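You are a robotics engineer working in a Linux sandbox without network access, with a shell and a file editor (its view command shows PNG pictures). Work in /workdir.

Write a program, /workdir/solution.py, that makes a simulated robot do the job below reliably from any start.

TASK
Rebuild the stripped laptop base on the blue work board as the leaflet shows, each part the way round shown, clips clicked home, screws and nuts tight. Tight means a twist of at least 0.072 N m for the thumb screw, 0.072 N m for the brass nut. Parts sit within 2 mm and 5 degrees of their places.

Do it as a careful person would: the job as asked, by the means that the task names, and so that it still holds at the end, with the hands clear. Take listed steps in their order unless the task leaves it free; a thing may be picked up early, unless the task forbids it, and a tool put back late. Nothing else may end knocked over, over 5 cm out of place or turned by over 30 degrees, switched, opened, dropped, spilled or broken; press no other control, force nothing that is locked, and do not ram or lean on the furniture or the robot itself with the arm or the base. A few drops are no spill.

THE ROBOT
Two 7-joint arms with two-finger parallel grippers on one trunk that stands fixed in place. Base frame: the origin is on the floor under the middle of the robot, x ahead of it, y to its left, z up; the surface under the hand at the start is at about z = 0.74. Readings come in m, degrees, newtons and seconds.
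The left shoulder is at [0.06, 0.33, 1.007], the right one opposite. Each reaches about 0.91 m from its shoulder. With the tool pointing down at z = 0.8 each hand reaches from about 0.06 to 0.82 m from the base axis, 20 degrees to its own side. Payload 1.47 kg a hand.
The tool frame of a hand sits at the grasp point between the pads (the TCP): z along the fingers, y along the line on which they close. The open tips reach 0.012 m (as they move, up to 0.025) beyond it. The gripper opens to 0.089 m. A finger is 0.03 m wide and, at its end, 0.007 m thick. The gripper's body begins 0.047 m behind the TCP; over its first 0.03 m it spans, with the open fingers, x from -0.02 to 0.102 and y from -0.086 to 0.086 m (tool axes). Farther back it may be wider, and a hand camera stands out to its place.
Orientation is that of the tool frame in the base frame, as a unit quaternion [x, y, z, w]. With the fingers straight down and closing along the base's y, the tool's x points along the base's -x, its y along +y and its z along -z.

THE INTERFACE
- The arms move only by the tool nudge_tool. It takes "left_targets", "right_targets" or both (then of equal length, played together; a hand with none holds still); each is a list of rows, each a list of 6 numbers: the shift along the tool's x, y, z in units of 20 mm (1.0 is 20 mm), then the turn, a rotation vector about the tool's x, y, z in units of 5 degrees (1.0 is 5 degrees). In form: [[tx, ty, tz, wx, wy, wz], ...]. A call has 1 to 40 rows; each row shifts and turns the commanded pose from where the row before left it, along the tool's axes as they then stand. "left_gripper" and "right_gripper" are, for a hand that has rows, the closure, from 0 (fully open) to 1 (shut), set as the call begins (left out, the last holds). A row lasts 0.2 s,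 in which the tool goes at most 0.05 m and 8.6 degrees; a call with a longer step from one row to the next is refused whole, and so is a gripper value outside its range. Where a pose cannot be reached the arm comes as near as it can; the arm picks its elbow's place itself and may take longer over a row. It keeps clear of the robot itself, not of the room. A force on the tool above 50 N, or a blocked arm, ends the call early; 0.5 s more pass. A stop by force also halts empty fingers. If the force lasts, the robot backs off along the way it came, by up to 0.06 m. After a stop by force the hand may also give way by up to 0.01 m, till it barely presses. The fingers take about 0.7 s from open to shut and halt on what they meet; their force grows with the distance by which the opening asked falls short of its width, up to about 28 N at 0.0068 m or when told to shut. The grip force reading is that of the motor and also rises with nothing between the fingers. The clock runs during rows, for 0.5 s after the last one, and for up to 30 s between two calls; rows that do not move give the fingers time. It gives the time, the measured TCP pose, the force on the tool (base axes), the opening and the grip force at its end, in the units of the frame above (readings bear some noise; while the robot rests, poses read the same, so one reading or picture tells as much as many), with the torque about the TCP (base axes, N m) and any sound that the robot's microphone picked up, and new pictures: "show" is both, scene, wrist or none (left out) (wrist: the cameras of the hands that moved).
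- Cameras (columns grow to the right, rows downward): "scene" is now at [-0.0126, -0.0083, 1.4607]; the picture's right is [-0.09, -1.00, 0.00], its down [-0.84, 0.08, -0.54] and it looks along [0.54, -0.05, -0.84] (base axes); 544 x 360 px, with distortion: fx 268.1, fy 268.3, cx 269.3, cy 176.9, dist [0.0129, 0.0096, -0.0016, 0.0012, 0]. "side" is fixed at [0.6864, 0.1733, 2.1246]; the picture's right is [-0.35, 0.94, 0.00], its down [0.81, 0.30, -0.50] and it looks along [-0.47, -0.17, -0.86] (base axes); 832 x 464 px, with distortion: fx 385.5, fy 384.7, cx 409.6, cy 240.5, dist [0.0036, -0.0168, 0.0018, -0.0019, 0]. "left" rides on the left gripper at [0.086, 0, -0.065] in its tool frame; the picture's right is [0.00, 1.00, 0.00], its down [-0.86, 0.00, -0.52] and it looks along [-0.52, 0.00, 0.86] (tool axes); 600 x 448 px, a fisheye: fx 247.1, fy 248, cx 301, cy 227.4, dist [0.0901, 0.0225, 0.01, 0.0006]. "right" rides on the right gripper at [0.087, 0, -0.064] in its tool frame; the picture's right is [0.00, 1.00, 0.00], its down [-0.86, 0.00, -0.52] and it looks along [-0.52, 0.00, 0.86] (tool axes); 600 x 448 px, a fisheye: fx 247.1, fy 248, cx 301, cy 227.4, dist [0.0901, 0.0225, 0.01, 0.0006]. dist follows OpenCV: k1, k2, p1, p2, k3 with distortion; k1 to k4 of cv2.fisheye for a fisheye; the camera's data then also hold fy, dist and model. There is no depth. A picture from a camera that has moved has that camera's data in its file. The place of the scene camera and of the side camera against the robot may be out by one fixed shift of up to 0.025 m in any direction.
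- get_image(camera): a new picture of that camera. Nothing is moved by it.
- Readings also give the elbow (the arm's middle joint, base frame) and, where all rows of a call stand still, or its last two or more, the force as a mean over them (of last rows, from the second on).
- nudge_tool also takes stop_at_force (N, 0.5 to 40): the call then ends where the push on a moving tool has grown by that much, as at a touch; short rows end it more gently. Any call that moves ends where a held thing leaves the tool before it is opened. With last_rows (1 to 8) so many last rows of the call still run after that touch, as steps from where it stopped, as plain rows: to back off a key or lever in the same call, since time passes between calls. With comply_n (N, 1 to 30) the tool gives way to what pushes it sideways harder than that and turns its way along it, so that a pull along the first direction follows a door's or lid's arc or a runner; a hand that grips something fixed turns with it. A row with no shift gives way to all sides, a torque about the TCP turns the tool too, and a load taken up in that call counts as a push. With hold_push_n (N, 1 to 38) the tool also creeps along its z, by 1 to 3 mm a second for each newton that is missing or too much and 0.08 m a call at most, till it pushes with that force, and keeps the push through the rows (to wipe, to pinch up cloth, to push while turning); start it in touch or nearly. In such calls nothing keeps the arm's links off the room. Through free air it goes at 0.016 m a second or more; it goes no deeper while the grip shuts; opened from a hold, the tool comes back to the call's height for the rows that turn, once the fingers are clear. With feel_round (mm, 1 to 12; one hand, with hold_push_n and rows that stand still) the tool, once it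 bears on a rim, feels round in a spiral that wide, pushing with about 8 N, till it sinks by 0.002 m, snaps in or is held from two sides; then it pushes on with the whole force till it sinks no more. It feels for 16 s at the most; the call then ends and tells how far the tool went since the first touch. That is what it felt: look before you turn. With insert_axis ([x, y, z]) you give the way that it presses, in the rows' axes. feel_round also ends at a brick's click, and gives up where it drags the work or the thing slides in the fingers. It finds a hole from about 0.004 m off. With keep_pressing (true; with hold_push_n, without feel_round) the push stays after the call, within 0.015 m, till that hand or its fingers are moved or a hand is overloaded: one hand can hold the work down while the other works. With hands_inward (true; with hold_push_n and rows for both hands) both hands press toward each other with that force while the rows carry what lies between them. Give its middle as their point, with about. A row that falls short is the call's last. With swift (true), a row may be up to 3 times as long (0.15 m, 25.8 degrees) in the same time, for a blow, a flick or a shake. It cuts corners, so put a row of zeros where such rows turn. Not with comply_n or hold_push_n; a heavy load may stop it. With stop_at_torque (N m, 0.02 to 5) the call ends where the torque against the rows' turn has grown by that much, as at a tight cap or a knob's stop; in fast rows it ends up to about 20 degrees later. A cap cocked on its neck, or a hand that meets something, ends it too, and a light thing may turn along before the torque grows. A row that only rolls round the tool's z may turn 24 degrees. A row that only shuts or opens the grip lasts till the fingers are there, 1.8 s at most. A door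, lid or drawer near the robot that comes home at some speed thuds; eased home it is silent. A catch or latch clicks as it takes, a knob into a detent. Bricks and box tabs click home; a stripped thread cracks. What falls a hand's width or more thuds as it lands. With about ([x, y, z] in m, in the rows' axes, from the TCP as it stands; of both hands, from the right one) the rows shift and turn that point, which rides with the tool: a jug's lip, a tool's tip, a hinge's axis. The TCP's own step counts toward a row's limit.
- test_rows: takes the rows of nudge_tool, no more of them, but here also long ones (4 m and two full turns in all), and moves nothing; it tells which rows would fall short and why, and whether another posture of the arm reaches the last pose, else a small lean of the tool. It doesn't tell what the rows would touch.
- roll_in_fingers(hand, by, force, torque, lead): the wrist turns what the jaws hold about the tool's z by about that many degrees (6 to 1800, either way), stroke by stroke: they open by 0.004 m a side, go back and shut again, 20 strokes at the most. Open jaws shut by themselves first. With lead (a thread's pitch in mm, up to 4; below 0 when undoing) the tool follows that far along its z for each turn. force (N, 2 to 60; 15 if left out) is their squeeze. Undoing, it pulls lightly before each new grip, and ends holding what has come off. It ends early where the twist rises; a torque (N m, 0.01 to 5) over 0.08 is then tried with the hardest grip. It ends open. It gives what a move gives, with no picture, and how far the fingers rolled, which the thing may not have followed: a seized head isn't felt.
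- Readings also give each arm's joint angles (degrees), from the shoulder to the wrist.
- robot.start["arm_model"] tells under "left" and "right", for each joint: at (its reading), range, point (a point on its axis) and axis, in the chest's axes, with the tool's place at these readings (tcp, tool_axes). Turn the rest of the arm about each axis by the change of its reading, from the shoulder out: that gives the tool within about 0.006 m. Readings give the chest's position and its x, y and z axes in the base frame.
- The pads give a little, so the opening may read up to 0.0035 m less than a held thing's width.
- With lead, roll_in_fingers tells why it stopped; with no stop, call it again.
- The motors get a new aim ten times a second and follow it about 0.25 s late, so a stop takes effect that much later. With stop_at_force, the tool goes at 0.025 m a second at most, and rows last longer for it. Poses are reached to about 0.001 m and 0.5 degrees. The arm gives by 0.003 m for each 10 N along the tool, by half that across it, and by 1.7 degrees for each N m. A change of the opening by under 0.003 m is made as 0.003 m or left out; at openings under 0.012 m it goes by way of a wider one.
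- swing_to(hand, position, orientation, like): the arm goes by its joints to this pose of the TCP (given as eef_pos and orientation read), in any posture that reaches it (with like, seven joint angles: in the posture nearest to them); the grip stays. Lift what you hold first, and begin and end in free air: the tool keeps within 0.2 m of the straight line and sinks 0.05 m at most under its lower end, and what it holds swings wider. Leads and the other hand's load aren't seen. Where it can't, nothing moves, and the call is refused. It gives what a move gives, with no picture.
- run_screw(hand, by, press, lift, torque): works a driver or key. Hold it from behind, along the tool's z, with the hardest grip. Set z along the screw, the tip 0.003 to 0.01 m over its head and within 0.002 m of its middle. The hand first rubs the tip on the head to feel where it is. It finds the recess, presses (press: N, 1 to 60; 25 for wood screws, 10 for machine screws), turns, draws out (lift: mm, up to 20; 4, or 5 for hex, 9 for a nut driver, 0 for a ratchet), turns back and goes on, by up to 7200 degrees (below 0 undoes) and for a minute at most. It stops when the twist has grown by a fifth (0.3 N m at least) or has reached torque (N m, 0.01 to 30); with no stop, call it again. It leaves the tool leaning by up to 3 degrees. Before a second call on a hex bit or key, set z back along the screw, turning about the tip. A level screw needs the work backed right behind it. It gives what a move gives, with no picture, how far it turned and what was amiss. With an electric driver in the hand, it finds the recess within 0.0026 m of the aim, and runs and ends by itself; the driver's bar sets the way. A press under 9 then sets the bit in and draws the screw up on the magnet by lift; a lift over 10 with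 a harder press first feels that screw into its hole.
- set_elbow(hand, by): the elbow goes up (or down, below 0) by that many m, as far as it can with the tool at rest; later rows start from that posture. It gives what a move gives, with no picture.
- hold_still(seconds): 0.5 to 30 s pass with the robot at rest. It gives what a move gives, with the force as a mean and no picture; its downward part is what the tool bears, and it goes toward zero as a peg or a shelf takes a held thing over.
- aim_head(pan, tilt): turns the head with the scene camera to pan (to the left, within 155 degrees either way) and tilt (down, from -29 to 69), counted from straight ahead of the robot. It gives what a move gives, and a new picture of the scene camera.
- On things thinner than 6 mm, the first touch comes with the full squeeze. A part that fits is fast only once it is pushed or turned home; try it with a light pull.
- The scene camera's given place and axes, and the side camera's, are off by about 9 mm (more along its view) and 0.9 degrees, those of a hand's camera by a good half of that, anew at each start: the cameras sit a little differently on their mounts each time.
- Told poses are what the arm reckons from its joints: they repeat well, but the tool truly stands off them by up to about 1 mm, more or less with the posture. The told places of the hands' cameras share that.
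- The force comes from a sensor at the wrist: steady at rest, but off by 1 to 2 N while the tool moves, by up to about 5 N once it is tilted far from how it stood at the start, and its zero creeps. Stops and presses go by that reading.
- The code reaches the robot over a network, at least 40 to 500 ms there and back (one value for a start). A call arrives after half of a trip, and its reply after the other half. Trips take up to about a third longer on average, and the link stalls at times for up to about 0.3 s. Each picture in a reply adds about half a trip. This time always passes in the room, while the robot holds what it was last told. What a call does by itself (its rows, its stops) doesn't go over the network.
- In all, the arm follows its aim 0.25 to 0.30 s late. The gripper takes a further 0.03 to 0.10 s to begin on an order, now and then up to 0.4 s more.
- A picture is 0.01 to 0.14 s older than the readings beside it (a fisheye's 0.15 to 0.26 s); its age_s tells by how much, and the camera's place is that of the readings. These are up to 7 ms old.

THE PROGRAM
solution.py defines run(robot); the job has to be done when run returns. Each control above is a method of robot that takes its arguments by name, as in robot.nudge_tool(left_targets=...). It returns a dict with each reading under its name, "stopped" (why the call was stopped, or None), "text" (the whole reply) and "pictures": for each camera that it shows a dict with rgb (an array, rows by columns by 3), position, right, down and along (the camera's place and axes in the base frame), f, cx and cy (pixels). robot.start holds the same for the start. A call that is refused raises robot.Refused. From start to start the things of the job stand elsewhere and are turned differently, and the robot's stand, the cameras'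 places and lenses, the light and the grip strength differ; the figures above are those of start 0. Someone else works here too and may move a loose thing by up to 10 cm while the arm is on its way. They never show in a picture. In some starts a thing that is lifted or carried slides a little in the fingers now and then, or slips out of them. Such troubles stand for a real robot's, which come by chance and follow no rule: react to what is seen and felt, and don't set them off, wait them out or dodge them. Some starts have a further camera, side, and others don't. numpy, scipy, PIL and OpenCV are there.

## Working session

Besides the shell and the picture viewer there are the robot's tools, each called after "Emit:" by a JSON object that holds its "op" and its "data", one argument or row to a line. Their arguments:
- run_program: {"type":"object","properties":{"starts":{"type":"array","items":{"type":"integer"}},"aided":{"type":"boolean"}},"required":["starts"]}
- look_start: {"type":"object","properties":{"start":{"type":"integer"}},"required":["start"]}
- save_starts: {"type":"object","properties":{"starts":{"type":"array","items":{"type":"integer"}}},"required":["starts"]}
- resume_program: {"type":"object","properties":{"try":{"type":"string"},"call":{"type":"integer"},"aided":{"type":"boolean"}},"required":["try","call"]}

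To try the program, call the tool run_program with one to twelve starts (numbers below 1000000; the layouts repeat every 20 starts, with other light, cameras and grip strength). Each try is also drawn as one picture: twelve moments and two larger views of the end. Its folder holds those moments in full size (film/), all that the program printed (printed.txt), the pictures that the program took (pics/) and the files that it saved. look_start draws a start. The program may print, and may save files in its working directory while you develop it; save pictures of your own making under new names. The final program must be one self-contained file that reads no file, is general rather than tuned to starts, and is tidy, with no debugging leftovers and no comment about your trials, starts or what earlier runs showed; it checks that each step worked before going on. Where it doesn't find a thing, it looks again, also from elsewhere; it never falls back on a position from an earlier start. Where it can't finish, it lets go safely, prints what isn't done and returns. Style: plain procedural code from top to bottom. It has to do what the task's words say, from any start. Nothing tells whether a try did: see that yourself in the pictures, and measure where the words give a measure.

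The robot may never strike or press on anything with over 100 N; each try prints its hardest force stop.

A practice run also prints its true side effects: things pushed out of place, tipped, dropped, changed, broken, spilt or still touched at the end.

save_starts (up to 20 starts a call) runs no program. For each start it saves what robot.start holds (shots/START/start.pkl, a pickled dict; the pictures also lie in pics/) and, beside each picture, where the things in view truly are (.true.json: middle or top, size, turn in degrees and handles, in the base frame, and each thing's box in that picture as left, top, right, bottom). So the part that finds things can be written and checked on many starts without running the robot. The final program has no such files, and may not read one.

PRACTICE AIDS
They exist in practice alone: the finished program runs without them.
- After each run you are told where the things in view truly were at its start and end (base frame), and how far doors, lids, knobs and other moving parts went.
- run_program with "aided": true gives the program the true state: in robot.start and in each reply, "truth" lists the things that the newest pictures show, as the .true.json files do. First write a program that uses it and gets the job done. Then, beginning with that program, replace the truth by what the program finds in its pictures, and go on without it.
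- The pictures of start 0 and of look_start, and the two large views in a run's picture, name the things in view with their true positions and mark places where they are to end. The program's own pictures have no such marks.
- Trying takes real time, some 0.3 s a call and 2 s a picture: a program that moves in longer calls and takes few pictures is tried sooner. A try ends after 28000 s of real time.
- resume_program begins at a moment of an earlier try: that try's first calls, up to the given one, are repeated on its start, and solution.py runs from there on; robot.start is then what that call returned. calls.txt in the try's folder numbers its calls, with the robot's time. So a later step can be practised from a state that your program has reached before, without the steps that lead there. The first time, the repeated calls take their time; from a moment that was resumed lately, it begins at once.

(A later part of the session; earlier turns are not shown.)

Emit:
{"op": "run_program", "data": {
  "starts": [161,163,209,276,220,205,252,233,227,274,217,250],
  "aided": true
}}

```text
start 161: the program ran to its end; ended at 1525 s after 679 calls; force stops 0; side effects: none; picture: runs/023_start161/film.png
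truly, at the start (base frame, m): laptop speaker middle [0.269, 0.43, 0.754], turned -172.0 degrees; laptop speaker middle [0.386, 0.306, 0.754], turned -166.0 degrees; red port card middle [0.375, 0.225, 0.76], turned -90.0 degrees; orange switch card middle [0.368, 0.365, 0.76], turned -90.0 degrees; laptop mainboard middle [0.508, -0.27, 0.77], turned -90.0 degrees; socket processor middle [0.285, -0.052, 0.757], turned -90.0 degrees; laptop heat sink middle [0.36, -0.215, 0.761], turned -90.0 degrees; laptop fan middle [0.385, -0.335, 0.753], turned -90.0 degrees; power jack middle [0.248, 0.181, 0.754], turned -6.0 degrees; small drive middle [0.46, 0.235, 0.752], turned -90.0 degrees; thumb screw middle [0.244, 0.301, 0.754], turned 142.0 degrees; thumb screw middle [0.474, 0.423, 0.754], turned 148.0 degrees; brass nut middle [0.321, -0.434, 0.745], turned 152.0 degrees; brass nut middle [0.27, -0.175, 0.753], turned 100.0 degrees; laptop memory middle [0.285, 0.138, 0.758], turned -90.0 degrees; laptop memory middle [0.285, 0.036, 0.758], turned -90.0 degrees
truly, at the end (base frame, m): laptop speaker middle [0.35, -0.079, 0.757], turned 90.0 degrees; laptop speaker middle [0.35, 0.12, 0.757], turned 90.0 degrees; red port card middle [0.415, 0.154, 0.76], turned -90.0 degrees; orange switch card middle [0.475, 0.105, 0.76], turned -90.0 degrees; laptop mainboard middle [0.422, -0.038, 0.766], turned -90.0 degrees; socket processor middle [0.432, -0.072, 0.764], turned -90.0 degrees; laptop heat sink middle [0.474, -0.082, 0.763], turned -89.0 degrees; laptop fan middle [0.503, -0.084, 0.756], turned -90.0 degrees; power jack middle [0.477, 0.159, 0.758], turned -90.0 degrees; small drive middle [0.418, 0.1, 0.757], turned -90.0 degrees; thumb screw middle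 [0.376, 0.042, 0.762], turned 60.0 degrees; thumb screw middle [0.468, -0.046, 0.762], turned 173.0 degrees; brass nut middle [0.432, -0.1, 0.774], turned 155.0 degrees; brass nut middle [0.432, -0.044, 0.774], turned 17.0 degrees; laptop memory middle [0.394, 0.0, 0.764], turned -90.0 degrees; laptop memory middle [0.446, 0.0, 0.764], turned -90.0 degrees

start 163: the program ran to its end; ended at 1505 s after 693 calls; force stops 1, the hardest at 50 N; side effects: none; picture: runs/023_start163/film.png
truly, at the start (base frame, m): laptop speaker middle [0.629, 0.496, 0.754], turned 82.0 degrees; laptop speaker middle [0.564, 0.511, 0.754], turned -122.0 degrees; red port card middle [0.525, 0.325, 0.76], turned -90.0 degrees; orange switch card middle [0.518, 0.465, 0.76], turned -90.0 degrees; laptop mainboard middle [0.658, -0.17, 0.77], turned -90.0 degrees; socket processor middle [0.435, 0.048, 0.757], turned -90.0 degrees; laptop heat sink middle [0.44, -0.098, 0.753], turned -83.0 degrees; laptop fan middle [0.452, -0.328, 0.752], turned -173.0 degrees; power jack middle [0.455, 0.354, 0.754], turned -26.0 degrees; small drive middle [0.61, 0.335, 0.752], turned -90.0 degrees; thumb screw middle [0.46, 0.542, 0.754], turned -95.0 degrees; thumb screw middle [0.437, 0.472, 0.754], turned -30.0 degrees; brass nut middle [0.392, -0.202, 0.753], turned -45.0 degrees; brass nut middle [0.54, -0.317, 0.753], turned 150.0 degrees; laptop memory middle [0.435, 0.238, 0.758], turned -90.0 degrees; laptop memory middle [0.435, 0.136, 0.758], turned -90.0 degrees
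truly, at the end (base frame, m): laptop speaker middle [0.5, 0.02, 0.757], turned 90.0 degrees; laptop speaker middle [0.5, 0.22, 0.757], turned -90.0 degrees; red port card middle [0.565, 0.254, 0.76], turned -90.0 degrees; orange switch card middle [0.625, 0.205, 0.76], turned -90.0 degrees; laptop mainboard middle [0.571, 0.062, 0.766], turned -90.0 degrees; socket processor middle [0.581, 0.028, 0.764], turned -90.0 degrees; laptop heat sink middle [0.623, 0.019, 0.763], turned -90.0 degrees; laptop fan middle [0.652, 0.016, 0.756], turned -90.0 degrees; power jack middle [0.625, 0.259, 0.758], turned -90.0 degrees; small drive middle [0.568, 0.2, 0.757], turned -90.0 degrees; thumb screw middle [0.618, 0.054, 0.762], turned -145.0 degrees; thumb screw middle [0.526, 0.142, 0.762], turned 161.0 degrees; brass nut middle [0.581, 0.056, 0.774], turned -108.0 degrees; laptop memory middle [0.543, 0.1, 0.764], turned -90.0 degrees; laptop memory middle [0.595, 0.1, 0.764], turned -90.0 degrees; radio card middle [0.537, 0.036, 0.764], turned -90.0 degrees

start 209: the program ran to its end; ended at 2172 s after 834 calls; force stops 0; side effects: none; picture: runs/023_start209/film.png
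truly, at the start (base frame, m): laptop speaker middle [0.485, 0.415, 0.753], turned -15.0 degrees; laptop speaker middle [0.393, 0.208, 0.754], turned -172.0 degrees; red port card middle [0.475, 0.175, 0.76], turned -90.0 degrees; orange switch card middle [0.468, 0.315, 0.76], turned -90.0 degrees; laptop mainboard middle [0.608, -0.32, 0.77], turned -90.0 degrees; socket processor middle [0.385, -0.102, 0.757], turned -90.0 degrees; laptop heat sink middle [0.46, -0.265, 0.761], turned -90.0 degrees; laptop fan middle [0.471, -0.375, 0.753], turned -144.0 degrees; power jack middle [0.317, 0.339, 0.747], turned -60.0 degrees; small drive middle [0.56, 0.185, 0.752], turned -90.0 degrees; thumb screw middle [0.386, 0.324, 0.754], turned -84.0 degrees; thumb screw middle [0.371, 0.247, 0.754], turned 100.0 degrees; brass nut middle [0.404, -0.444, 0.753], turned -178.0 degrees; brass nut middle [0.328, -0.426, 0.746], turned -66.0 degrees; laptop memory middle [0.385, 0.088, 0.758], turned -90.0 degrees; laptop memory middle [0.385, -0.014, 0.758], turned -90.0 degrees
truly, at the end (base frame, m): laptop speaker middle [0.45, -0.129, 0.757], turned -90.0 degrees; laptop speaker middle [0.45, 0.071, 0.757], turned 90.0 degrees; red port card middle [0.515, 0.105, 0.76], turned -90.0 degrees; orange switch card middle [0.575, 0.056, 0.76], turned -90.0 degrees; laptop mainboard middle [0.521, -0.088, 0.766], turned -90.0 degrees; socket processor middle [0.531, -0.122, 0.764], turned -90.0 degrees; laptop heat sink middle [0.573, -0.132, 0.763], turned -89.0 degrees; laptop fan middle [0.602, -0.133, 0.756], turned -90.0 degrees; power jack middle [0.575, 0.109, 0.758], turned -90.0 degrees; small drive middle [0.517, 0.051, 0.757], turned -90.0 degrees; thumb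 screw middle [0.567, -0.095, 0.762], turned 134.0 degrees; thumb screw middle [0.475, -0.007, 0.762], turned 132.0 degrees; brass nut middle [0.531, -0.094, 0.774], turned -172.0 degrees; laptop memory middle [0.493, -0.05, 0.764], turned -90.0 degrees; laptop memory middle [0.545, -0.05, 0.764], turned -90.0 degrees; radio card middle [0.487, -0.114, 0.764], turned -90.0 degrees

start 276: the program ran to its end; ended at 1889 s after 780 calls; force stops 0; side effects: none; picture: runs/023_start276/film.png
truly, at the start (base frame, m): laptop speaker middle [0.561, 0.351, 0.754], turned -59.0 degrees; laptop speaker middle [0.392, 0.036, 0.754], turned -78.0 degrees; red port card middle [0.525, 0.125, 0.76], turned -90.0 degrees; orange switch card middle [0.518, 0.265, 0.76], turned -90.0 degrees; laptop mainboard middle [0.658, -0.37, 0.77], turned -90.0 degrees; socket processor middle [0.435, -0.152, 0.757], turned -90.0 degrees; laptop heat sink middle [0.51, -0.315, 0.761], turned -90.0 degrees; laptop fan middle [0.385, -0.323, 0.752], turned -54.0 degrees; power jack middle [0.426, 0.183, 0.754], turned 32.0 degrees; small drive middle [0.61, 0.135, 0.752], turned -90.0 degrees; thumb screw middle [0.481, 0.355, 0.754], turned -9.0 degrees; thumb screw middle [0.472, 0.097, 0.754], turned -9.0 degrees; brass nut middle [0.425, -0.428, 0.753], turned -68.0 degrees; brass nut middle [0.54, -0.403, 0.753], turned 64.0 degrees; laptop memory middle [0.435, 0.038, 0.758], turned -90.0 degrees; laptop memory middle [0.435, -0.064, 0.758], turned -90.0 degrees
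truly, at the end (base frame, m): laptop speaker middle [0.5, -0.18, 0.757], turned -90.0 degrees; laptop speaker middle [0.5, 0.02, 0.757], turned -90.0 degrees; red port card middle [0.565, 0.053, 0.76], turned -90.0 degrees; orange switch card middle [0.625, 0.005, 0.76], turned -90.0 degrees; laptop mainboard middle [0.572, -0.139, 0.766], turned -90.0 degrees; socket processor middle [0.581, -0.173, 0.764], turned -90.0 degrees; laptop heat sink middle [0.623, -0.183, 0.763], turned -90.0 degrees; laptop fan middle [0.652, -0.184, 0.756], turned -90.0 degrees; power jack middle [0.626, 0.058, 0.758], turned -90.0 degrees; small drive middle [0.568, 0.0, 0.757], turned -90.0 degrees; thumb screw middle [0.618, -0.146, 0.762], turned -118.0 degrees; thumb screw middle [0.526, -0.058, 0.762], turned -158.0 degrees; brass nut middle [0.582, -0.201, 0.774], turned -129.0 degrees; brass nut middle [0.582, -0.145, 0.774], turned 90.0 degrees; laptop memory middle [0.544, -0.101, 0.764], turned -90.0 degrees; laptop memory middle [0.596, -0.101, 0.764], turned -90.0 degrees

start 220: the program ran to its end; ended at 1582 s after 707 calls; force stops 0; side effects: none; picture: runs/023_start220/film.png
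truly, at the start (base frame, m): laptop speaker middle [0.382, 0.252, 0.754], turned -94.0 degrees; laptop speaker middle [0.452, 0.357, 0.754], turned -94.0 degrees; red port card middle [0.425, 0.125, 0.76], turned -90.0 degrees; orange switch card middle [0.418, 0.265, 0.76], turned -90.0 degrees; laptop mainboard middle [0.558, -0.37, 0.77], turned -90.0 degrees; socket processor middle [0.335, -0.152, 0.757], turned -90.0 degrees; laptop heat sink middle [0.41, -0.315, 0.761], turned -90.0 degrees; laptop fan middle [0.352, -0.508, 0.753], turned 88.0 degrees; power jack middle [0.312, 0.243, 0.754], turned -163.0 degrees; small drive middle [0.51, 0.135, 0.752], turned -90.0 degrees; thumb screw middle [0.487, 0.358, 0.754], turned 88.0 degrees; thumb screw middle [0.281, 0.273, 0.746], turned -34.0 degrees; brass nut middle [0.485, -0.466, 0.753], turned -30.0 degrees; brass nut middle [0.314, -0.292, 0.753], turned -47.0 degrees; laptop memory middle [0.335, 0.038, 0.758], turned -90.0 degrees; laptop memory middle [0.335, -0.064, 0.758], turned -90.0 degrees
truly, at the end (base frame, m): laptop speaker middle [0.4, 0.02, 0.757], turned -90.0 degrees; laptop speaker middle [0.4, -0.18, 0.757], turned -90.0 degrees; red port card middle [0.465, 0.054, 0.76], turned -90.0 degrees; orange switch card middle [0.525, 0.005, 0.76], turned -90.0 degrees; laptop mainboard middle [0.472, -0.139, 0.766], turned -90.0 degrees; socket processor middle [0.482, -0.173, 0.764], turned -90.0 degrees; laptop heat sink middle [0.524, -0.181, 0.763], turned -89.0 degrees; laptop fan middle [0.553, -0.184, 0.756], turned -90.0 degrees; power jack middle [0.526, 0.058, 0.758], turned -90.0 degrees; small drive middle [0.468, 0.0, 0.757], turned -90.0 degrees; thumb screw middle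 [0.518, -0.146, 0.762], turned 157.0 degrees; thumb screw middle [0.426, -0.058, 0.762], turned -86.0 degrees; brass nut middle [0.482, -0.2, 0.774], turned -66.0 degrees; laptop memory middle [0.444, -0.101, 0.764], turned -90.0 degrees; laptop memory middle [0.496, -0.1, 0.764], turned -90.0 degrees; radio card middle [0.438, -0.165, 0.764], turned -90.0 degrees

start 205: the program ran to its end; ended at 1875 s after 874 calls; force stops 0; side effects: none; picture: runs/023_start205/film.png
truly, at the start (base frame, m): laptop speaker middle [0.501, 0.512, 0.754], turned 149.0 degrees; laptop speaker middle [0.575, 0.468, 0.754], turned 75.0 degrees; red port card middle [0.475, 0.275, 0.76], turned -90.0 degrees; orange switch card middle [0.468, 0.415, 0.76], turned -90.0 degrees; laptop mainboard middle [0.608, -0.22, 0.77], turned -90.0 degrees; socket processor middle [0.385, -0.002, 0.757], turned -90.0 degrees; laptop heat sink middle [0.381, -0.164, 0.753], turned -176.0 degrees; laptop fan middle [0.486, -0.177, 0.753], turned 138.0 degrees; power jack middle [0.324, 0.327, 0.747], turned 67.0 degrees; small drive middle [0.56, 0.285, 0.752], turned -90.0 degrees; thumb screw middle [0.395, 0.434, 0.754], turned 36.0 degrees; thumb screw middle [0.556, 0.405, 0.754], turned -40.0 degrees; brass nut middle [0.39, -0.321, 0.753], turned 7.0 degrees; brass nut middle [0.501, -0.365, 0.753], turned -102.0 degrees; laptop memory middle [0.385, 0.188, 0.758], turned -90.0 degrees; laptop memory middle [0.385, 0.086, 0.758], turned -90.0 degrees
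truly, at the end (base frame, m): laptop speaker middle [0.449, -0.031, 0.757], turned 90.0 degrees; laptop speaker middle [0.45, 0.169, 0.757], turned 90.0 degrees; red port card middle [0.514, 0.203, 0.76], turned -90.0 degrees; orange switch card middle [0.574, 0.154, 0.76], turned -89.0 degrees; laptop mainboard middle [0.521, 0.011, 0.766], turned -90.0 degrees; socket processor middle [0.531, -0.023, 0.764], turned -90.0 degrees; laptop heat sink middle [0.573, -0.032, 0.763], turned -89.0 degrees; laptop fan middle [0.602, -0.034, 0.756], turned -90.0 degrees; power jack middle [0.576, 0.208, 0.758], turned -90.0 degrees; small drive middle [0.518, 0.15, 0.757], turned -90.0 degrees; thumb screw middle [0.568, 0.004, 0.762], turned -147.0 degrees; thumb screw middle [0.476, 0.092, 0.762], turned -107.0 degrees; brass nut middle [0.531, 0.005, 0.774], turned -17.0 degrees; laptop memory middle [0.493, 0.049, 0.764], turned -90.0 degrees; laptop memory middle [0.545, 0.049, 0.764], turned -90.0 degrees; radio card middle [0.487, -0.015, 0.764], turned -90.0 degrees

start 252: the program ran to its end; ended at 1814 s after 812 calls; force stops 0; side effects: none; picture: runs/023_start252/film.png
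truly, at the start (base frame, m): laptop speaker middle [0.546, 0.492, 0.754], turned 19.0 degrees; laptop speaker middle [0.414, 0.502, 0.754], turned -7.0 degrees; red port card middle [0.475, 0.275, 0.76], turned -90.0 degrees; orange switch card middle [0.468, 0.415, 0.76], turned -90.0 degrees; laptop mainboard middle [0.608, -0.22, 0.77], turned -90.0 degrees; socket processor middle [0.385, -0.002, 0.757], turned -90.0 degrees; laptop heat sink middle [0.46, -0.165, 0.761], turned -90.0 degrees; laptop fan middle [0.335, -0.216, 0.752], turned -124.0 degrees; power jack middle [0.582, 0.434, 0.754], turned -27.0 degrees; small drive middle [0.56, 0.285, 0.752], turned -90.0 degrees; thumb screw middle [0.354, 0.435, 0.754], turned -84.0 degrees; thumb screw middle [0.358, 0.283, 0.754], turned 19.0 degrees; brass nut middle [0.321, 0.028, 0.745], turned -69.0 degrees; brass nut middle [0.46, -0.307, 0.753], turned 120.0 degrees; laptop memory middle [0.385, 0.188, 0.758], turned -90.0 degrees; laptop memory middle [0.385, 0.086, 0.758], turned -90.0 degrees
truly, at the end (base frame, m): laptop speaker middle [0.45, -0.03, 0.757], turned -90.0 degrees; laptop speaker middle [0.45, 0.17, 0.757], turned -90.0 degrees; red port card middle [0.515, 0.204, 0.76], turned -90.0 degrees; orange switch card middle [0.574, 0.155, 0.76], turned -90.0 degrees; laptop mainboard middle [0.521, 0.012, 0.766], turned -90.0 degrees; socket processor middle [0.531, -0.023, 0.764], turned -90.0 degrees; laptop heat sink middle [0.573, -0.032, 0.763], turned -89.0 degrees; laptop fan middle [0.602, -0.034, 0.756], turned -90.0 degrees; power jack middle [0.576, 0.209, 0.758], turned -90.0 degrees; small drive middle [0.518, 0.15, 0.757], turned -90.0 degrees; thumb screw middle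 [0.568, 0.004, 0.762], turned -172.0 degrees; thumb screw middle [0.476, 0.092, 0.762], turned -148.0 degrees; brass nut middle [0.531, 0.006, 0.774], turned -141.0 degrees; brass nut middle [0.531, -0.05, 0.774], turned 110.0 degrees; laptop memory middle [0.493, 0.05, 0.764], turned -90.0 degrees; laptop memory middle [0.545, 0.05, 0.764], turned -90.0 degrees

start 233: the program ran to its end; ended at 1415 s after 676 calls; force stops 0; side effects: none; picture: runs/023_start233/film.png
truly, at the start (base frame, m): laptop speaker middle [0.387, 0.357, 0.754], turned 0.0 degrees; laptop speaker middle [0.311, 0.276, 0.754], turned -53.0 degrees; red port card middle [0.375, 0.125, 0.76], turned -90.0 degrees; orange switch card middle [0.368, 0.265, 0.76], turned -90.0 degrees; laptop mainboard middle [0.508, -0.37, 0.77], turned -90.0 degrees; socket processor middle [0.285, -0.152, 0.757], turned -90.0 degrees; laptop heat sink middle [0.36, -0.315, 0.761], turned -90.0 degrees; laptop fan middle [0.342, -0.525, 0.752], turned 162.0 degrees; power jack middle [0.48, 0.249, 0.754], turned -150.0 degrees; small drive middle [0.46, 0.135, 0.752], turned -90.0 degrees; thumb screw middle [0.247, -0.044, 0.754], turned -87.0 degrees; thumb screw middle [0.398, 0.196, 0.754], turned -108.0 degrees; brass nut middle [0.369, -0.399, 0.753], turned 177.0 degrees; brass nut middle [0.233, -0.417, 0.745], turned -124.0 degrees; laptop memory middle [0.285, 0.038, 0.758], turned -90.0 degrees; laptop memory middle [0.285, -0.064, 0.758], turned -90.0 degrees
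truly, at the end (base frame, m): laptop speaker middle [0.351, -0.18, 0.757], turned -90.0 degrees; laptop speaker middle [0.35, 0.02, 0.757], turned -90.0 degrees; red port card middle [0.415, 0.054, 0.76], turned -90.0 degrees; orange switch card middle [0.475, 0.005, 0.76], turned -90.0 degrees; laptop mainboard middle [0.422, -0.139, 0.766], turned -90.0 degrees; socket processor middle [0.432, -0.173, 0.764], turned -90.0 degrees; laptop heat sink middle [0.474, -0.182, 0.763], turned -89.0 degrees; laptop fan middle [0.503, -0.184, 0.756], turned -90.0 degrees; power jack middle [0.476, 0.058, 0.758], turned -90.0 degrees; small drive middle [0.418, 0.0, 0.757], turned -90.0 degrees; thumb screw middle [0.376, -0.058, 0.762], turned -88.0 degrees; thumb screw middle [0.468, -0.146, 0.762], turned -155.0 degrees; brass nut middle [0.432, -0.145, 0.774], turned 179.0 degrees; brass nut middle [0.432, -0.201, 0.774], turned 144.0 degrees; laptop memory middle [0.394, -0.101, 0.764], turned -90.0 degrees; laptop memory middle [0.446, -0.1, 0.764], turned -90.0 degrees

start 227: the program ran to its end; ended at 1842 s after 843 calls; force stops 1, the hardest at 70 N; side effects: none; picture: runs/023_start227/film.png
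truly, at the start (base frame, m): laptop speaker middle [0.604, 0.44, 0.754], turned 31.0 degrees; laptop speaker middle [0.401, 0.326, 0.754], turned -76.0 degrees; red port card middle [0.525, 0.275, 0.76], turned -90.0 degrees; orange switch card middle [0.518, 0.415, 0.76], turned -90.0 degrees; laptop mainboard middle [0.658, -0.22, 0.77], turned -90.0 degrees; socket processor middle [0.435, -0.002, 0.757], turned -90.0 degrees; laptop heat sink middle [0.51, -0.165, 0.761], turned -90.0 degrees; laptop fan middle [0.406, -0.33, 0.753], turned -41.0 degrees; power jack middle [0.529, 0.533, 0.748], turned -17.0 degrees; small drive middle [0.61, 0.285, 0.752], turned -90.0 degrees; thumb screw middle [0.576, 0.49, 0.754], turned -63.0 degrees; thumb screw middle [0.44, 0.494, 0.754], turned 152.0 degrees; brass nut middle [0.524, -0.328, 0.753], turned -94.0 degrees; brass nut middle [0.401, -0.122, 0.753], turned 108.0 degrees; laptop memory middle [0.435, 0.188, 0.758], turned -90.0 degrees; laptop memory middle [0.435, 0.086, 0.758], turned -90.0 degrees
truly, at the end (base frame, m): laptop speaker middle [0.5, -0.03, 0.757], turned -90.0 degrees; laptop speaker middle [0.499, 0.17, 0.757], turned -90.0 degrees; red port card middle [0.565, 0.204, 0.76], turned -90.0 degrees; orange switch card middle [0.625, 0.155, 0.76], turned -90.0 degrees; laptop mainboard middle [0.571, 0.011, 0.766], turned -90.0 degrees; socket processor middle [0.581, -0.023, 0.764], turned -90.0 degrees; laptop heat sink middle [0.623, -0.032, 0.763], turned -89.0 degrees; laptop fan middle [0.652, -0.034, 0.756], turned -90.0 degrees; power jack middle [0.625, 0.208, 0.758], turned -90.0 degrees; small drive middle [0.567, 0.15, 0.757], turned -90.0 degrees; thumb screw middle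 [0.526, 0.092, 0.762], turned 13.0 degrees; thumb screw middle [0.618, 0.004, 0.762], turned 175.0 degrees; brass nut middle [0.581, 0.005, 0.774], turned 24.0 degrees; laptop memory middle [0.543, 0.049, 0.764], turned -90.0 degrees; laptop memory middle [0.595, 0.049, 0.764], turned -90.0 degrees; radio card middle [0.537, -0.015, 0.764], turned -90.0 degrees

start 274: the program ran to its end; ended at 1918 s after 756 calls; force stops 1, the hardest at 50 N; side effects: none; picture: runs/023_start274/film.png
truly, at the start (base frame, m): laptop speaker middle [0.391, 0.41, 0.754], turned 38.0 degrees; laptop speaker middle [0.526, 0.313, 0.754], turned 73.0 degrees; red port card middle [0.475, 0.225, 0.76], turned -90.0 degrees; orange switch card middle [0.468, 0.365, 0.76], turned -90.0 degrees; laptop mainboard middle [0.608, -0.27, 0.77], turned -90.0 degrees; socket processor middle [0.385, -0.052, 0.757], turned -90.0 degrees; laptop heat sink middle [0.418, -0.211, 0.759], turned 62.0 degrees; laptop fan middle [0.458, -0.431, 0.751], turned -150.0 degrees; power jack middle [0.329, 0.319, 0.746], turned 99.0 degrees; small drive middle [0.56, 0.235, 0.752], turned -90.0 degrees; thumb screw middle [0.342, 0.083, 0.754], turned -90.0 degrees; thumb screw middle [0.532, 0.457, 0.754], turned -12.0 degrees; brass nut middle [0.329, -0.367, 0.745], turned -41.0 degrees; brass nut middle [0.416, -0.295, 0.753], turned 11.0 degrees; laptop memory middle [0.385, 0.138, 0.758], turned -90.0 degrees; laptop memory middle [0.385, 0.036, 0.758], turned -90.0 degrees
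truly, at the end (base frame, m): laptop speaker middle [0.451, -0.08, 0.757], turned -90.0 degrees; laptop speaker middle [0.451, 0.121, 0.757], turned 90.0 degrees; red port card middle [0.516, 0.155, 0.76], turned -90.0 degrees; orange switch card middle [0.576, 0.106, 0.76], turned -90.0 degrees; laptop mainboard middle [0.523, -0.038, 0.766], turned -90.0 degrees; socket processor middle [0.533, -0.072, 0.764], turned -90.0 degrees; laptop heat sink middle [0.575, -0.081, 0.763], turned -89.0 degrees; laptop fan middle [0.603, -0.083, 0.756], turned -90.0 degrees; power jack middle [0.577, 0.159, 0.758], turned -91.0 degrees; small drive middle [0.519, 0.101, 0.757], turned -90.0 degrees; thumb screw middle [0.477, 0.043, 0.762], turned -101.0 degrees; thumb screw middle [0.569, -0.045, 0.762], turned 164.0 degrees; brass nut middle [0.533, -0.044, 0.774], turned -15.0 degrees; laptop memory middle [0.495, 0.0, 0.764], turned -90.0 degrees; laptop memory middle [0.547, 0.0, 0.764], turned -90.0 degrees; radio card middle [0.489, -0.064, 0.764], turned -90.0 degrees

start 217: the program ran to its end; ended at 1552 s after 710 calls; force stops 0; side effects: none; picture: runs/023_start217/film.png
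truly, at the start (base frame, m): laptop speaker middle [0.557, 0.467, 0.753], turned 109.0 degrees; laptop speaker middle [0.384, 0.285, 0.753], turned -120.0 degrees; red port card middle [0.525, 0.225, 0.76], turned -90.0 degrees; orange switch card middle [0.518, 0.365, 0.76], turned -90.0 degrees; laptop mainboard middle [0.658, -0.27, 0.77], turned -90.0 degrees; socket processor middle [0.435, -0.052, 0.757], turned -90.0 degrees; laptop heat sink middle [0.508, -0.213, 0.753], turned 74.0 degrees; laptop fan middle [0.47, -0.347, 0.753], turned -5.0 degrees; power jack middle [0.469, 0.254, 0.754], turned -46.0 degrees; small drive middle [0.61, 0.235, 0.752], turned -90.0 degrees; thumb screw middle [0.444, 0.419, 0.754], turned -81.0 degrees; thumb screw middle [0.587, 0.405, 0.754], turned -28.0 degrees; brass nut middle [0.375, -0.225, 0.745], turned -27.0 degrees; brass nut middle [0.499, -0.433, 0.745], turned -71.0 degrees; laptop memory middle [0.435, 0.138, 0.758], turned -90.0 degrees; laptop memory middle [0.435, 0.036, 0.758], turned -90.0 degrees
truly, at the end (base frame, m): laptop speaker middle [0.501, -0.08, 0.757], turned 90.0 degrees; laptop speaker middle [0.501, 0.12, 0.757], turned -90.0 degrees; red port card middle [0.566, 0.154, 0.76], turned -90.0 degrees; orange switch card middle [0.626, 0.104, 0.76], turned -90.0 degrees; laptop mainboard middle [0.573, -0.039, 0.766], turned -90.0 degrees; socket processor middle [0.582, -0.073, 0.764], turned -90.0 degrees; laptop heat sink middle [0.624, -0.082, 0.763], turned -89.0 degrees; laptop fan middle [0.653, -0.084, 0.756], turned -90.0 degrees; power jack middle [0.627, 0.158, 0.758], turned -89.0 degrees; small drive middle [0.569, 0.1, 0.757], turned -90.0 degrees; thumb screw middle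 [0.619, -0.046, 0.762], turned 175.0 degrees; thumb screw middle [0.527, 0.042, 0.762], turned -99.0 degrees; brass nut middle [0.583, -0.045, 0.774], turned -75.0 degrees; brass nut middle [0.583, -0.101, 0.774], turned -68.0 degrees; laptop memory middle [0.544, -0.001, 0.764], turned -90.0 degrees; laptop memory middle [0.596, 0.0, 0.764], turned -90.0 degrees

start 250: the program ran to its end; ended at 1649 s after 737 calls; force stops 0; side effects: none; picture: runs/023_start250/film.png
truly, at the start (base frame, m): laptop speaker middle [0.405, 0.319, 0.754], turned 123.0 degrees; laptop speaker middle [0.538, 0.294, 0.754], turned 17.0 degrees; red port card middle [0.525, 0.225, 0.76], turned -90.0 degrees; orange switch card middle [0.518, 0.365, 0.76], turned -90.0 degrees; laptop mainboard middle [0.658, -0.27, 0.77], turned -90.0 degrees; socket processor middle [0.435, -0.052, 0.757], turned -90.0 degrees; laptop heat sink middle [0.51, -0.215, 0.761], turned -90.0 degrees; laptop fan middle [0.386, -0.238, 0.752], turned -131.0 degrees; power jack middle [0.392, 0.193, 0.754], turned -29.0 degrees; small drive middle [0.61, 0.235, 0.752], turned -90.0 degrees; thumb screw middle [0.66, 0.44, 0.754], turned -76.0 degrees; thumb screw middle [0.449, 0.427, 0.754], turned -97.0 degrees; brass nut middle [0.469, -0.387, 0.753], turned 39.0 degrees; brass nut middle [0.51, -0.295, 0.753], turned 171.0 degrees; laptop memory middle [0.435, 0.138, 0.758], turned -90.0 degrees; laptop memory middle [0.435, 0.036, 0.758], turned -90.0 degrees
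truly, at the end (base frame, m): laptop speaker middle [0.499, -0.08, 0.757], turned 90.0 degrees; laptop speaker middle [0.499, 0.12, 0.757], turned -90.0 degrees; red port card middle [0.564, 0.154, 0.76], turned -90.0 degrees; orange switch card middle [0.624, 0.105, 0.76], turned -90.0 degrees; laptop mainboard middle [0.571, -0.039, 0.766], turned -90.0 degrees; socket processor middle [0.581, -0.073, 0.764], turned -90.0 degrees; laptop heat sink middle [0.623, -0.082, 0.763], turned -89.0 degrees; laptop fan middle [0.652, -0.084, 0.756], turned -90.0 degrees; power jack middle [0.625, 0.158, 0.758], turned -90.0 degrees; small drive middle [0.567, 0.1, 0.757], turned -90.0 degrees; thumb screw middle [0.617, -0.046, 0.762], turned 59.0 degrees; thumb screw middle [0.525, 0.042, 0.762], turned 124.0 degrees; brass nut middle [0.581, -0.101, 0.774], turned -10.0 degrees; brass nut middle [0.581, -0.045, 0.774], turned 154.0 degrees; laptop memory middle [0.543, -0.001, 0.764], turned -90.0 degrees; laptop memory middle [0.595, -0.001, 0.764], turned -90.0 degrees
```

```bash
cd /workdir/dev; cat sm.py; python sm.py 023; for s in 161 163 209 276 220 205 252 233 227 274 217 250; do echo "== $s: $(grep -c . ../runs/023_start$s/log.txt) $(cat ../runs/023_start$s/printed.txt | head -5 | cut -c1-150)"; done
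```

```text
import sys,glob,re
for d in sorted(glob.glob(f'/workdir/runs/{sys.argv[1]}_*')):
    out=[];last=0;fl=''
    for l in open(d+'/log.txt'):
        if ' LOST ' in l: fl+='L'
        if 'AGAIN' in l: fl+='a'
        if ' drag ' in l: fl+='d'
        if ' laid ' in l: fl+='m'
        if 'offered' in l and not fl.endswith('h'): fl+='h'
        if 'FAILED' in l: out[-1]+='!!'
        m=re.search(r'STATE (\w+) real (\d+)',l)
        if m: out.append(f'{m[1][:2]}:{(int(m[2])-last)//10}{fl}'); last=int(m[2]); fl=''
    print(d[-3:],' '.join(out),fl,'=',last)
161 st:51 0:24 1:9 2:9 3:10 4:7 5:7 6:10 7:7 8:59h 9:102h 10:10 11:10 12:61 13:77m 14:22 15:22 16:20 17:19 18:21  = 5644
163 st:50 0:15 1:8 2:10 3:9 4:7 5:7 6:18 7:7 8:94mh 9:95h 10:10 11:9 12:63 13:75 14:20 15:24 16:18 17:19 18:19  = 5865
205 st:47 0:31L 1:8 2:10 3:20 4:7 5:7 6:27hm 7:7 8:75h 9:102mh 10:13 11:12 12:66 13:154LLhmh 14:21 15:19 16:20 17:32LL 18:31  = 7169
209 st:54 0:18 1:9 2:11 3:17 4:8 5:8 6:28hm 7:8 8:82h 9:215mhmh 10:17 11:14 12:81 13:152mh 14:19 15:20 16:17 17:17 18:17  = 8206
217 st:41 0:14 1:9 2:11 3:9 4:8 5:7 6:10 7:9 8:89h 9:104h 10:10 11:10 12:69m 13:82m 14:19 15:19 16:20 17:22 18:20  = 5890
220 st:50 0:26 1:9 2:9 3:9 4:7 5:6 6:9 7:7 8:64mh 9:190h 10:12 11:11 12:99 13:95 14:19 15:26 16:20 17:17 18:22  = 7145
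227 st:50 0:19 1:8 2:9 3:10 4:7 5:7 6:62mhLLhm 7:6 8:126hmmh 9:153h 10:14 11:12 12:81 13:87 14:26 15:16 16:21 17:19 18:15  = 7572
233 st:50 0:16 1:10 2:9 3:10 4:10 5:7 6:9 7:8 8:59h 9:81h 10:10 11:9 12:56 13:95m 14:17 15:22 16:17 17:17 18:44  = 5647
250 st:51 0:17 1:9 2:10 3:12 4:7 5:7 6:11 7:7 8:96aamh 9:147hm 10:13 11:11 12:81 13:96 14:31 15:19 16:21 17:21 18:19  = 6968
252 st:47 0:15 1:10 2:9 3:10 4:8 5:7 6:11 7:7 8:59h 9:139aah 10:12 11:10 12:136hLLmh 13:106 14:29 15:25 16:18 17:21 18:19  = 7079
274 st:54 0:18 1:10 2:12 3:10 4:9 5:8 6:27m 7:8 8:79h 9:164h 10:15 11:15 12:81 13:102m 14:22 15:27 16:20 17:50m 18:17  = 7550
276 st:51 0:18 1:9 2:16a 3:10 4:9 5:8 6:15 7:8 8:67mh 9:150hLLmh 10:17 11:23 12:100LLL 13:96 14:22 15:26 16:21 17:20 18:19  = 7148
== 161: 433 
== 163: 497 
== 209: 532 
== 276: 492 
== 220: 462 
== 205: 518 
== 252: 485 
== 233: 428 
== 227: 963 
== 274: 567 
== 217: 459 
== 250: 461 
```

```bash
cd /workdir/runs; for s in 163 227 274; do echo "== $s"; grep -n -i "above 50\|force on the tool\|over 50\|backed off" 023_start$s/replies.txt | cut -c1-400 | head -5; done; grep -c "NOT TIGHT\|FAST\|UNREACHED" 023_*/log.txt; grep -h "NOT TIGHT\|FAST\|UNREACHED" 023_*/log.txt | cut -c1-200; cat ../dev/rg.sh ../dev/lg.sh
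```

```text
== 163
195:stopped in row 18 (left hand): the force on the tool changed by as much as was asked; the commanded pose now lies on the row's line, as far along as the tool got
370:stopped in row 24 (right hand): the force on the tool changed by as much as was asked; the commanded pose now lies on the row's line, as far along as the tool got
944:stopped in row 15 (right hand): the force on the tool changed by as much as was asked; the commanded pose now lies on the row's line, as far along as the tool got
1235:stopped in row 14 (left hand): the force on the tool changed by as much as was asked; the commanded pose now lies on the row's line, as far along as the tool got
1556:stopped in row 14 (left hand): the force on the tool changed by as much as was asked; the commanded pose now lies on the row's line, as far along as the tool got
== 227
195:stopped in row 21 (left hand): the force on the tool changed by as much as was asked; the commanded pose now lies on the row's line, as far along as the tool got
370:stopped in row 26 (right hand): the force on the tool changed by as much as was asked; the commanded pose now lies on the row's line, as far along as the tool got
821:stopped in row 15 (right hand): the force on the tool changed by as much as was asked; the commanded pose now lies on the row's line, as far along as the tool got
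1258:stopped in row 15 (left hand): the force on the tool changed by as much as was asked; the commanded pose now lies on the row's line, as far along as the tool got
1579:stopped in row 14 (left hand): the force on the tool changed by as much as was asked; the commanded pose now lies on the row's line, as far along as the tool got
== 274
195:stopped in row 24 (left hand): the force on the tool changed by as much as was asked; the commanded pose now lies on the row's line, as far along as the tool got
370:stopped in row 23 (right hand): the force on the tool changed by as much as was asked; the commanded pose now lies on the row's line, as far along as the tool got
987:stopped in row 14 (right hand): the force on the tool changed by as much as was asked; the commanded pose now lies on the row's line, as far along as the tool got
1278:stopped in row 15 (left hand): the force on the tool changed by as much as was asked; the commanded pose now lies on the row's line, as far along as the tool got
1599:stopped in row 14 (left hand): the force on the tool changed by as much as was asked; the commanded pose now lies on the row's line, as far along as the tool got
023_start161/log.txt:0
023_start163/log.txt:0
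023_start205/log.txt:0
023_start209/log.txt:0
023_start217/log.txt:0
023_start220/log.txt:0
023_start227/log.txt:0
023_start233/log.txt:0
023_start250/log.txt:0
023_start252/log.txt:0
023_start274/log.txt:0
023_start276/log.txt:0
# rg.sh RUN FROM TO [width] [exclude]
grep -v -E "examined|elbow|!! .* stops so far: [0-9]+, the hardest at [0-9]+ N$|${5:-zzzz}" /workdir/runs/$1/log.txt | awk -v a="$2" -v b="$3" '$1>=a && $1<=b' | sed -E 's/ +/ /g; s/\[ /[/g; s/ \]/]/g; s/^ //; s/nudge_tool //; s/hand out of reach, approached as far as the arm can/OOR/; s/the commanded pose is.*//; s/stopped in row [0-9]+ \((left|right) hand\): //; s/\.0\b//g; s/127\.[0-9]/127/g' | cut -c1-${4:-140}
# lg.sh RUN STEP [max lines] [width] [extra exclude]
awk -v s="STEP $2 " 'index($0,s){p=1} p{print} p&&/STATE/{exit}' /workdir/runs/$1/log.txt | grep -v -E "examined|elbow|${5:-zzzz}" | sed -E 's/ +/ /g; s/\[ /[/g; s/ \]/]/g; s/^ //; s/nudge_tool //; s/hand out of reach, approached as far as the arm can/OOR/; s/\(1 is at the shoulder\)//; s/the commanded pose is.*//; s/tool went since the first touch/went/' | head -n ${3:-40} | cut -c1-${4:-170}
```

```bash
cd /workdir/runs; for s in 163 227 274; do echo "== $s"; grep -n -m1 -B14 -A3 "the hardest at" 023_start$s/log.txt | sed -E 's/ +/ /g' | cut -c1-230; done
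```

```text
== 163
383- 590 p148 1333.4 STATE 14 real 5047
384- 590 p148 1333.4 STEP 15 memory
385- 594 p150 1339.2 examined memory 1 4.87 0.81 [[434.84 238.15 754.97] r[ 0.2 -0.4 -0.1]] level 4.86 [[434.83 238.14 755.01] r[ 0. -0. -0.1]] [1.4]
386- 594 p150 1339.2 plan left put [[ 0. 0. 25.47] r[-127.3 -127.3 -0. ]] 39 0.24 False False
387- 596 p151 1342.0 examined memory 2 4.69 0.73 [[434.76 238.14 754.88] r[ 0.4 -0.4 -0.2]] level 4.71 [[434.75 238.14 754.83] r[ 0. -0. -0.2]] [1.2]
388- 596 p151 1342.0 plan left put [[ 0. 0. 25.47] r[-127.3 -127.3 0. ]] 39 0.13 False False
389- 598 p151 1345.6 down -0.70 [ 0.17 -0.75 0.7 ] 38.90 [0.3 0.2 0. ]
390- 599 p151 1347.1 shut [[-0.27 -0.45 -0.3 ] r[-0. 0. 0.]] 29.90 [0.2 0.1 0.2] 26.6
391- 600 p152 1347.1 in hand [-0.65 -0.03 -0.07] [-0.52 1.18 -0.19]
392- 605 p154 1354.8 host mainboard [-0.38 0.05 -0.52] [ 0.09 -0.02 0.03] 0.47
393- 606 p154 1358.1 touch [[ 0.54 -0.19 0.18] r[-0.2 0.1 -0. ]] [0.4 0.1 0.4] [0. 0.09 0.01] 29.90
394- 611 p156 1362.4 host mainboard [ 0.23 -0.01 0.14] [0.08 0. 0.07] 0.50
395- 611 p156 1362.4 CHECK memory [[ 0.07 -0.06 0.15] r[ 0.1 -0.5 -0.1]] 0.62 2.52 TRUE [-46. -20. 14.] yaw -90.0 tilt 0
396- 613 p156 1369.6 pressed 26 [-0.06 0.23 0.33] [-0.2 0.9 3.4]
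397: 614 p156 1374.1 !! nudge_tool heard: snap | stops so far: 1, the hardest at 50 N | stopped in row 20 (left hand): the force on the tool passed its limit at 50 N (the readings are from after the stop); the commanded pose is no
398- 614 p156 1374.1 pressed 38 [-0.06 -0.27 -0.57] [-0.8 -0.5 2.3]
399- 615 p156 1375.9 !! nudge_tool stops so far: 1, the hardest at 50 N
400- 615 p156 1375.9 STATE 15 real 5290
== 227
130- 219 p085 418.1 down 0.27 [ 0.22 0.35 -0.27] 22.80 [-0.3 -0.3 -0.1]
131- 220 p085 419.2 shut [[-0.22 -0.35 0.37] r[-0.3 0. -0. ]] 13.90 [-0.4 -0.4 0.3] 21.2
132- 221 p086 419.2 in hand [-0.05 -0. 0.19] [-0.03 0.01 0.02]
133- 223 p086 423.8 !! nudge_tool left hand out of reach, approached as far as the arm can: row 11 (row 11: the arm is stretched; short by 0.007 m and 8.0 degrees)
134- 223 p086 423.8 UNWIND 1 [[ -25.22 -100.86 48.16] r[ 60.6 7.8 141.7]] [55.1 74.7 -2.7 24.7 0.4 91.7 -9.6]
135- 224 p086 424.9 !! nudge_tool left hand out of reach, approached as far as the arm can: row 2 (row 2: the arm is stretched; short by 0.037 m and 0.0 degrees)
136- 226 p086 429.1 !! nudge_tool left hand out of reach, approached as far as the arm can: row 9 (row 9: the arm is stretched; short by 0.006 m and 8.0 degrees)
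137- 227 p086 430.2 !! swing_to stopped: it found no way there; nothing moved
138- 229 p087 434.0 offered [ 1.11 -1.03 -0.65] 0.64 [[-45.3 0.82 -30.39] r[-0.2 -0.5 -0.2]]
139- 231 p088 435.9 offered [-0.53 -1.28 -1.27] 0.54 [[ -0.7 0.51 -20.73] r[-0.2 -0.1 0. ]]
140- 233 p088 438.6 down -0.61 [-0.24 -0.06 0.61] 21.50 [-0.2 -0.4 0.1]
141- 234 p088 439.6 shut [[ 0.33 -0.04 -0.65] r[ 0.2 0.1 -0. ]] 13.90 [-0.2 -0.4 0.1] 21.5
142- 235 p089 439.6 in hand [-0.72 0.03 1.19] [-0.13 0.66 0.17]
143- 237 p089 441.5 !! nudge_tool left hand out of reach, approached as far as the arm can: row 1 (row 1: the arm is stretched; short by 0.01 m and 0.0 degrees)
144: 238 p089 443.1 !! nudge_tool stops so far: 1, the hardest at 70 N | stopped in row 5 (left hand): the force on the tool passed its limit at 70 N (the readings are from after the stop); the commanded pose is now the measured o
145- 238 p089 443.1 UNWIND 1 [[-587.93 308.31 51.13] r[ 2.1 -9.4 70. ]] [45.4 41.8 -0.6 76.6 9.6 65.6 40.2]
146- 239 p089 444.1 !! nudge_tool stops so far: 1, the hardest at 70 N | stopped in row 2 (right hand): the held thing left the tool; the commanded pose is now the measured one
147- 240 p089 445.2 !! swing_to stops so far: 1, the hardest at 70 N
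== 274
414- 620 p149 1640.3 STEP 15 memory
415- 623 p150 1646.8 UNWIND 0 [[-587.39 14.45 -93.26] r[ 0. 0. 157.7]] [ 93.9 17.8 -124.8 139.4 18.5 52.5 23.9]
416- 627 p151 1657.1 examined memory 1 4.64 0.85 [[385.66 138.51 754.86] r[-0.1 0.6 -0.3]] level 4.64 [[385.68 138.51 754.87] r[-0. 0. -0.3]] [1.2]
417- 627 p151 1657.1 plan right put [[ 0. 0. 25.47] r[-127.3 -127.3 0. ]] 39 0.26 False False
418- 629 p152 1660.8 examined memory 2 4.13 0.66 [[385.52 138.49 755.08] r[ 0. 0.3 -0.4]] level 4.17 [[385.54 138.5 755.04] r[-0. 0. -0.4]] [1.0]
419- 629 p152 1660.8 plan right put [[-0. 0. 25.47] r[127.3 127.3 -0. ]] 39 0.21 False False
420- 631 p152 1665.6 down 0.39 [ 0. 0.56 -0.39] 38.90 [-1.2 1.2 1.1]
421- 632 p152 1666.9 shut [[ 0.3 -0.46 0.19] r[-0.1 0.1 -0.1]] 30.00 [-1.3 1. 1.4] 20.1
422- 633 p153 1666.9 in hand [-0.82 -0.04 0.07] [-0.23 1.14 0.37]
423- 638 p155 1676.5 host mainboard [ 0.21 0.58 -0.64] [ 0.13 -0.01 -0.52] 0.49
424- 639 p155 1680.1 touch [[-0.2 0.25 1.19] r[-0. 0.2 0.3]] [-1.5 0.5 1.1] [-0.09 -0.19 0.01] 30.00
425- 644 p157 1686.0 host mainboard [ 0.05 -0.19 0.32] [ 0.03 -0.01 0.12] 0.54
426- 644 p157 1686.0 CHECK memory [[0.33 0.13 0.21] r[ 0. 0.1 -0. ]] 0.68 3.01 TRUE [-45. -20. 14.] yaw -90.0 tilt 0
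427- 646 p157 1694.1 pressed 26 [-0.24 -0.02 0.75] [-1.9 0.1 4.2]
428: 647 p157 1698.8 !! nudge_tool heard: snap | stops so far: 1, the hardest at 50 N | stopped in row 19 (right hand): the force on the tool passed its limit at 50 N (the readings are from after the stop); the commanded pose is n
429- 647 p157 1698.8 pressed 38 [-1.34 -0.42 1.65] [0.3 1.8 3.4]
430- 648 p157 1700.9 !! nudge_tool stops so far: 1, the hardest at 50 N
431- 648 p157 1700.9 STATE 15 real 6665
```

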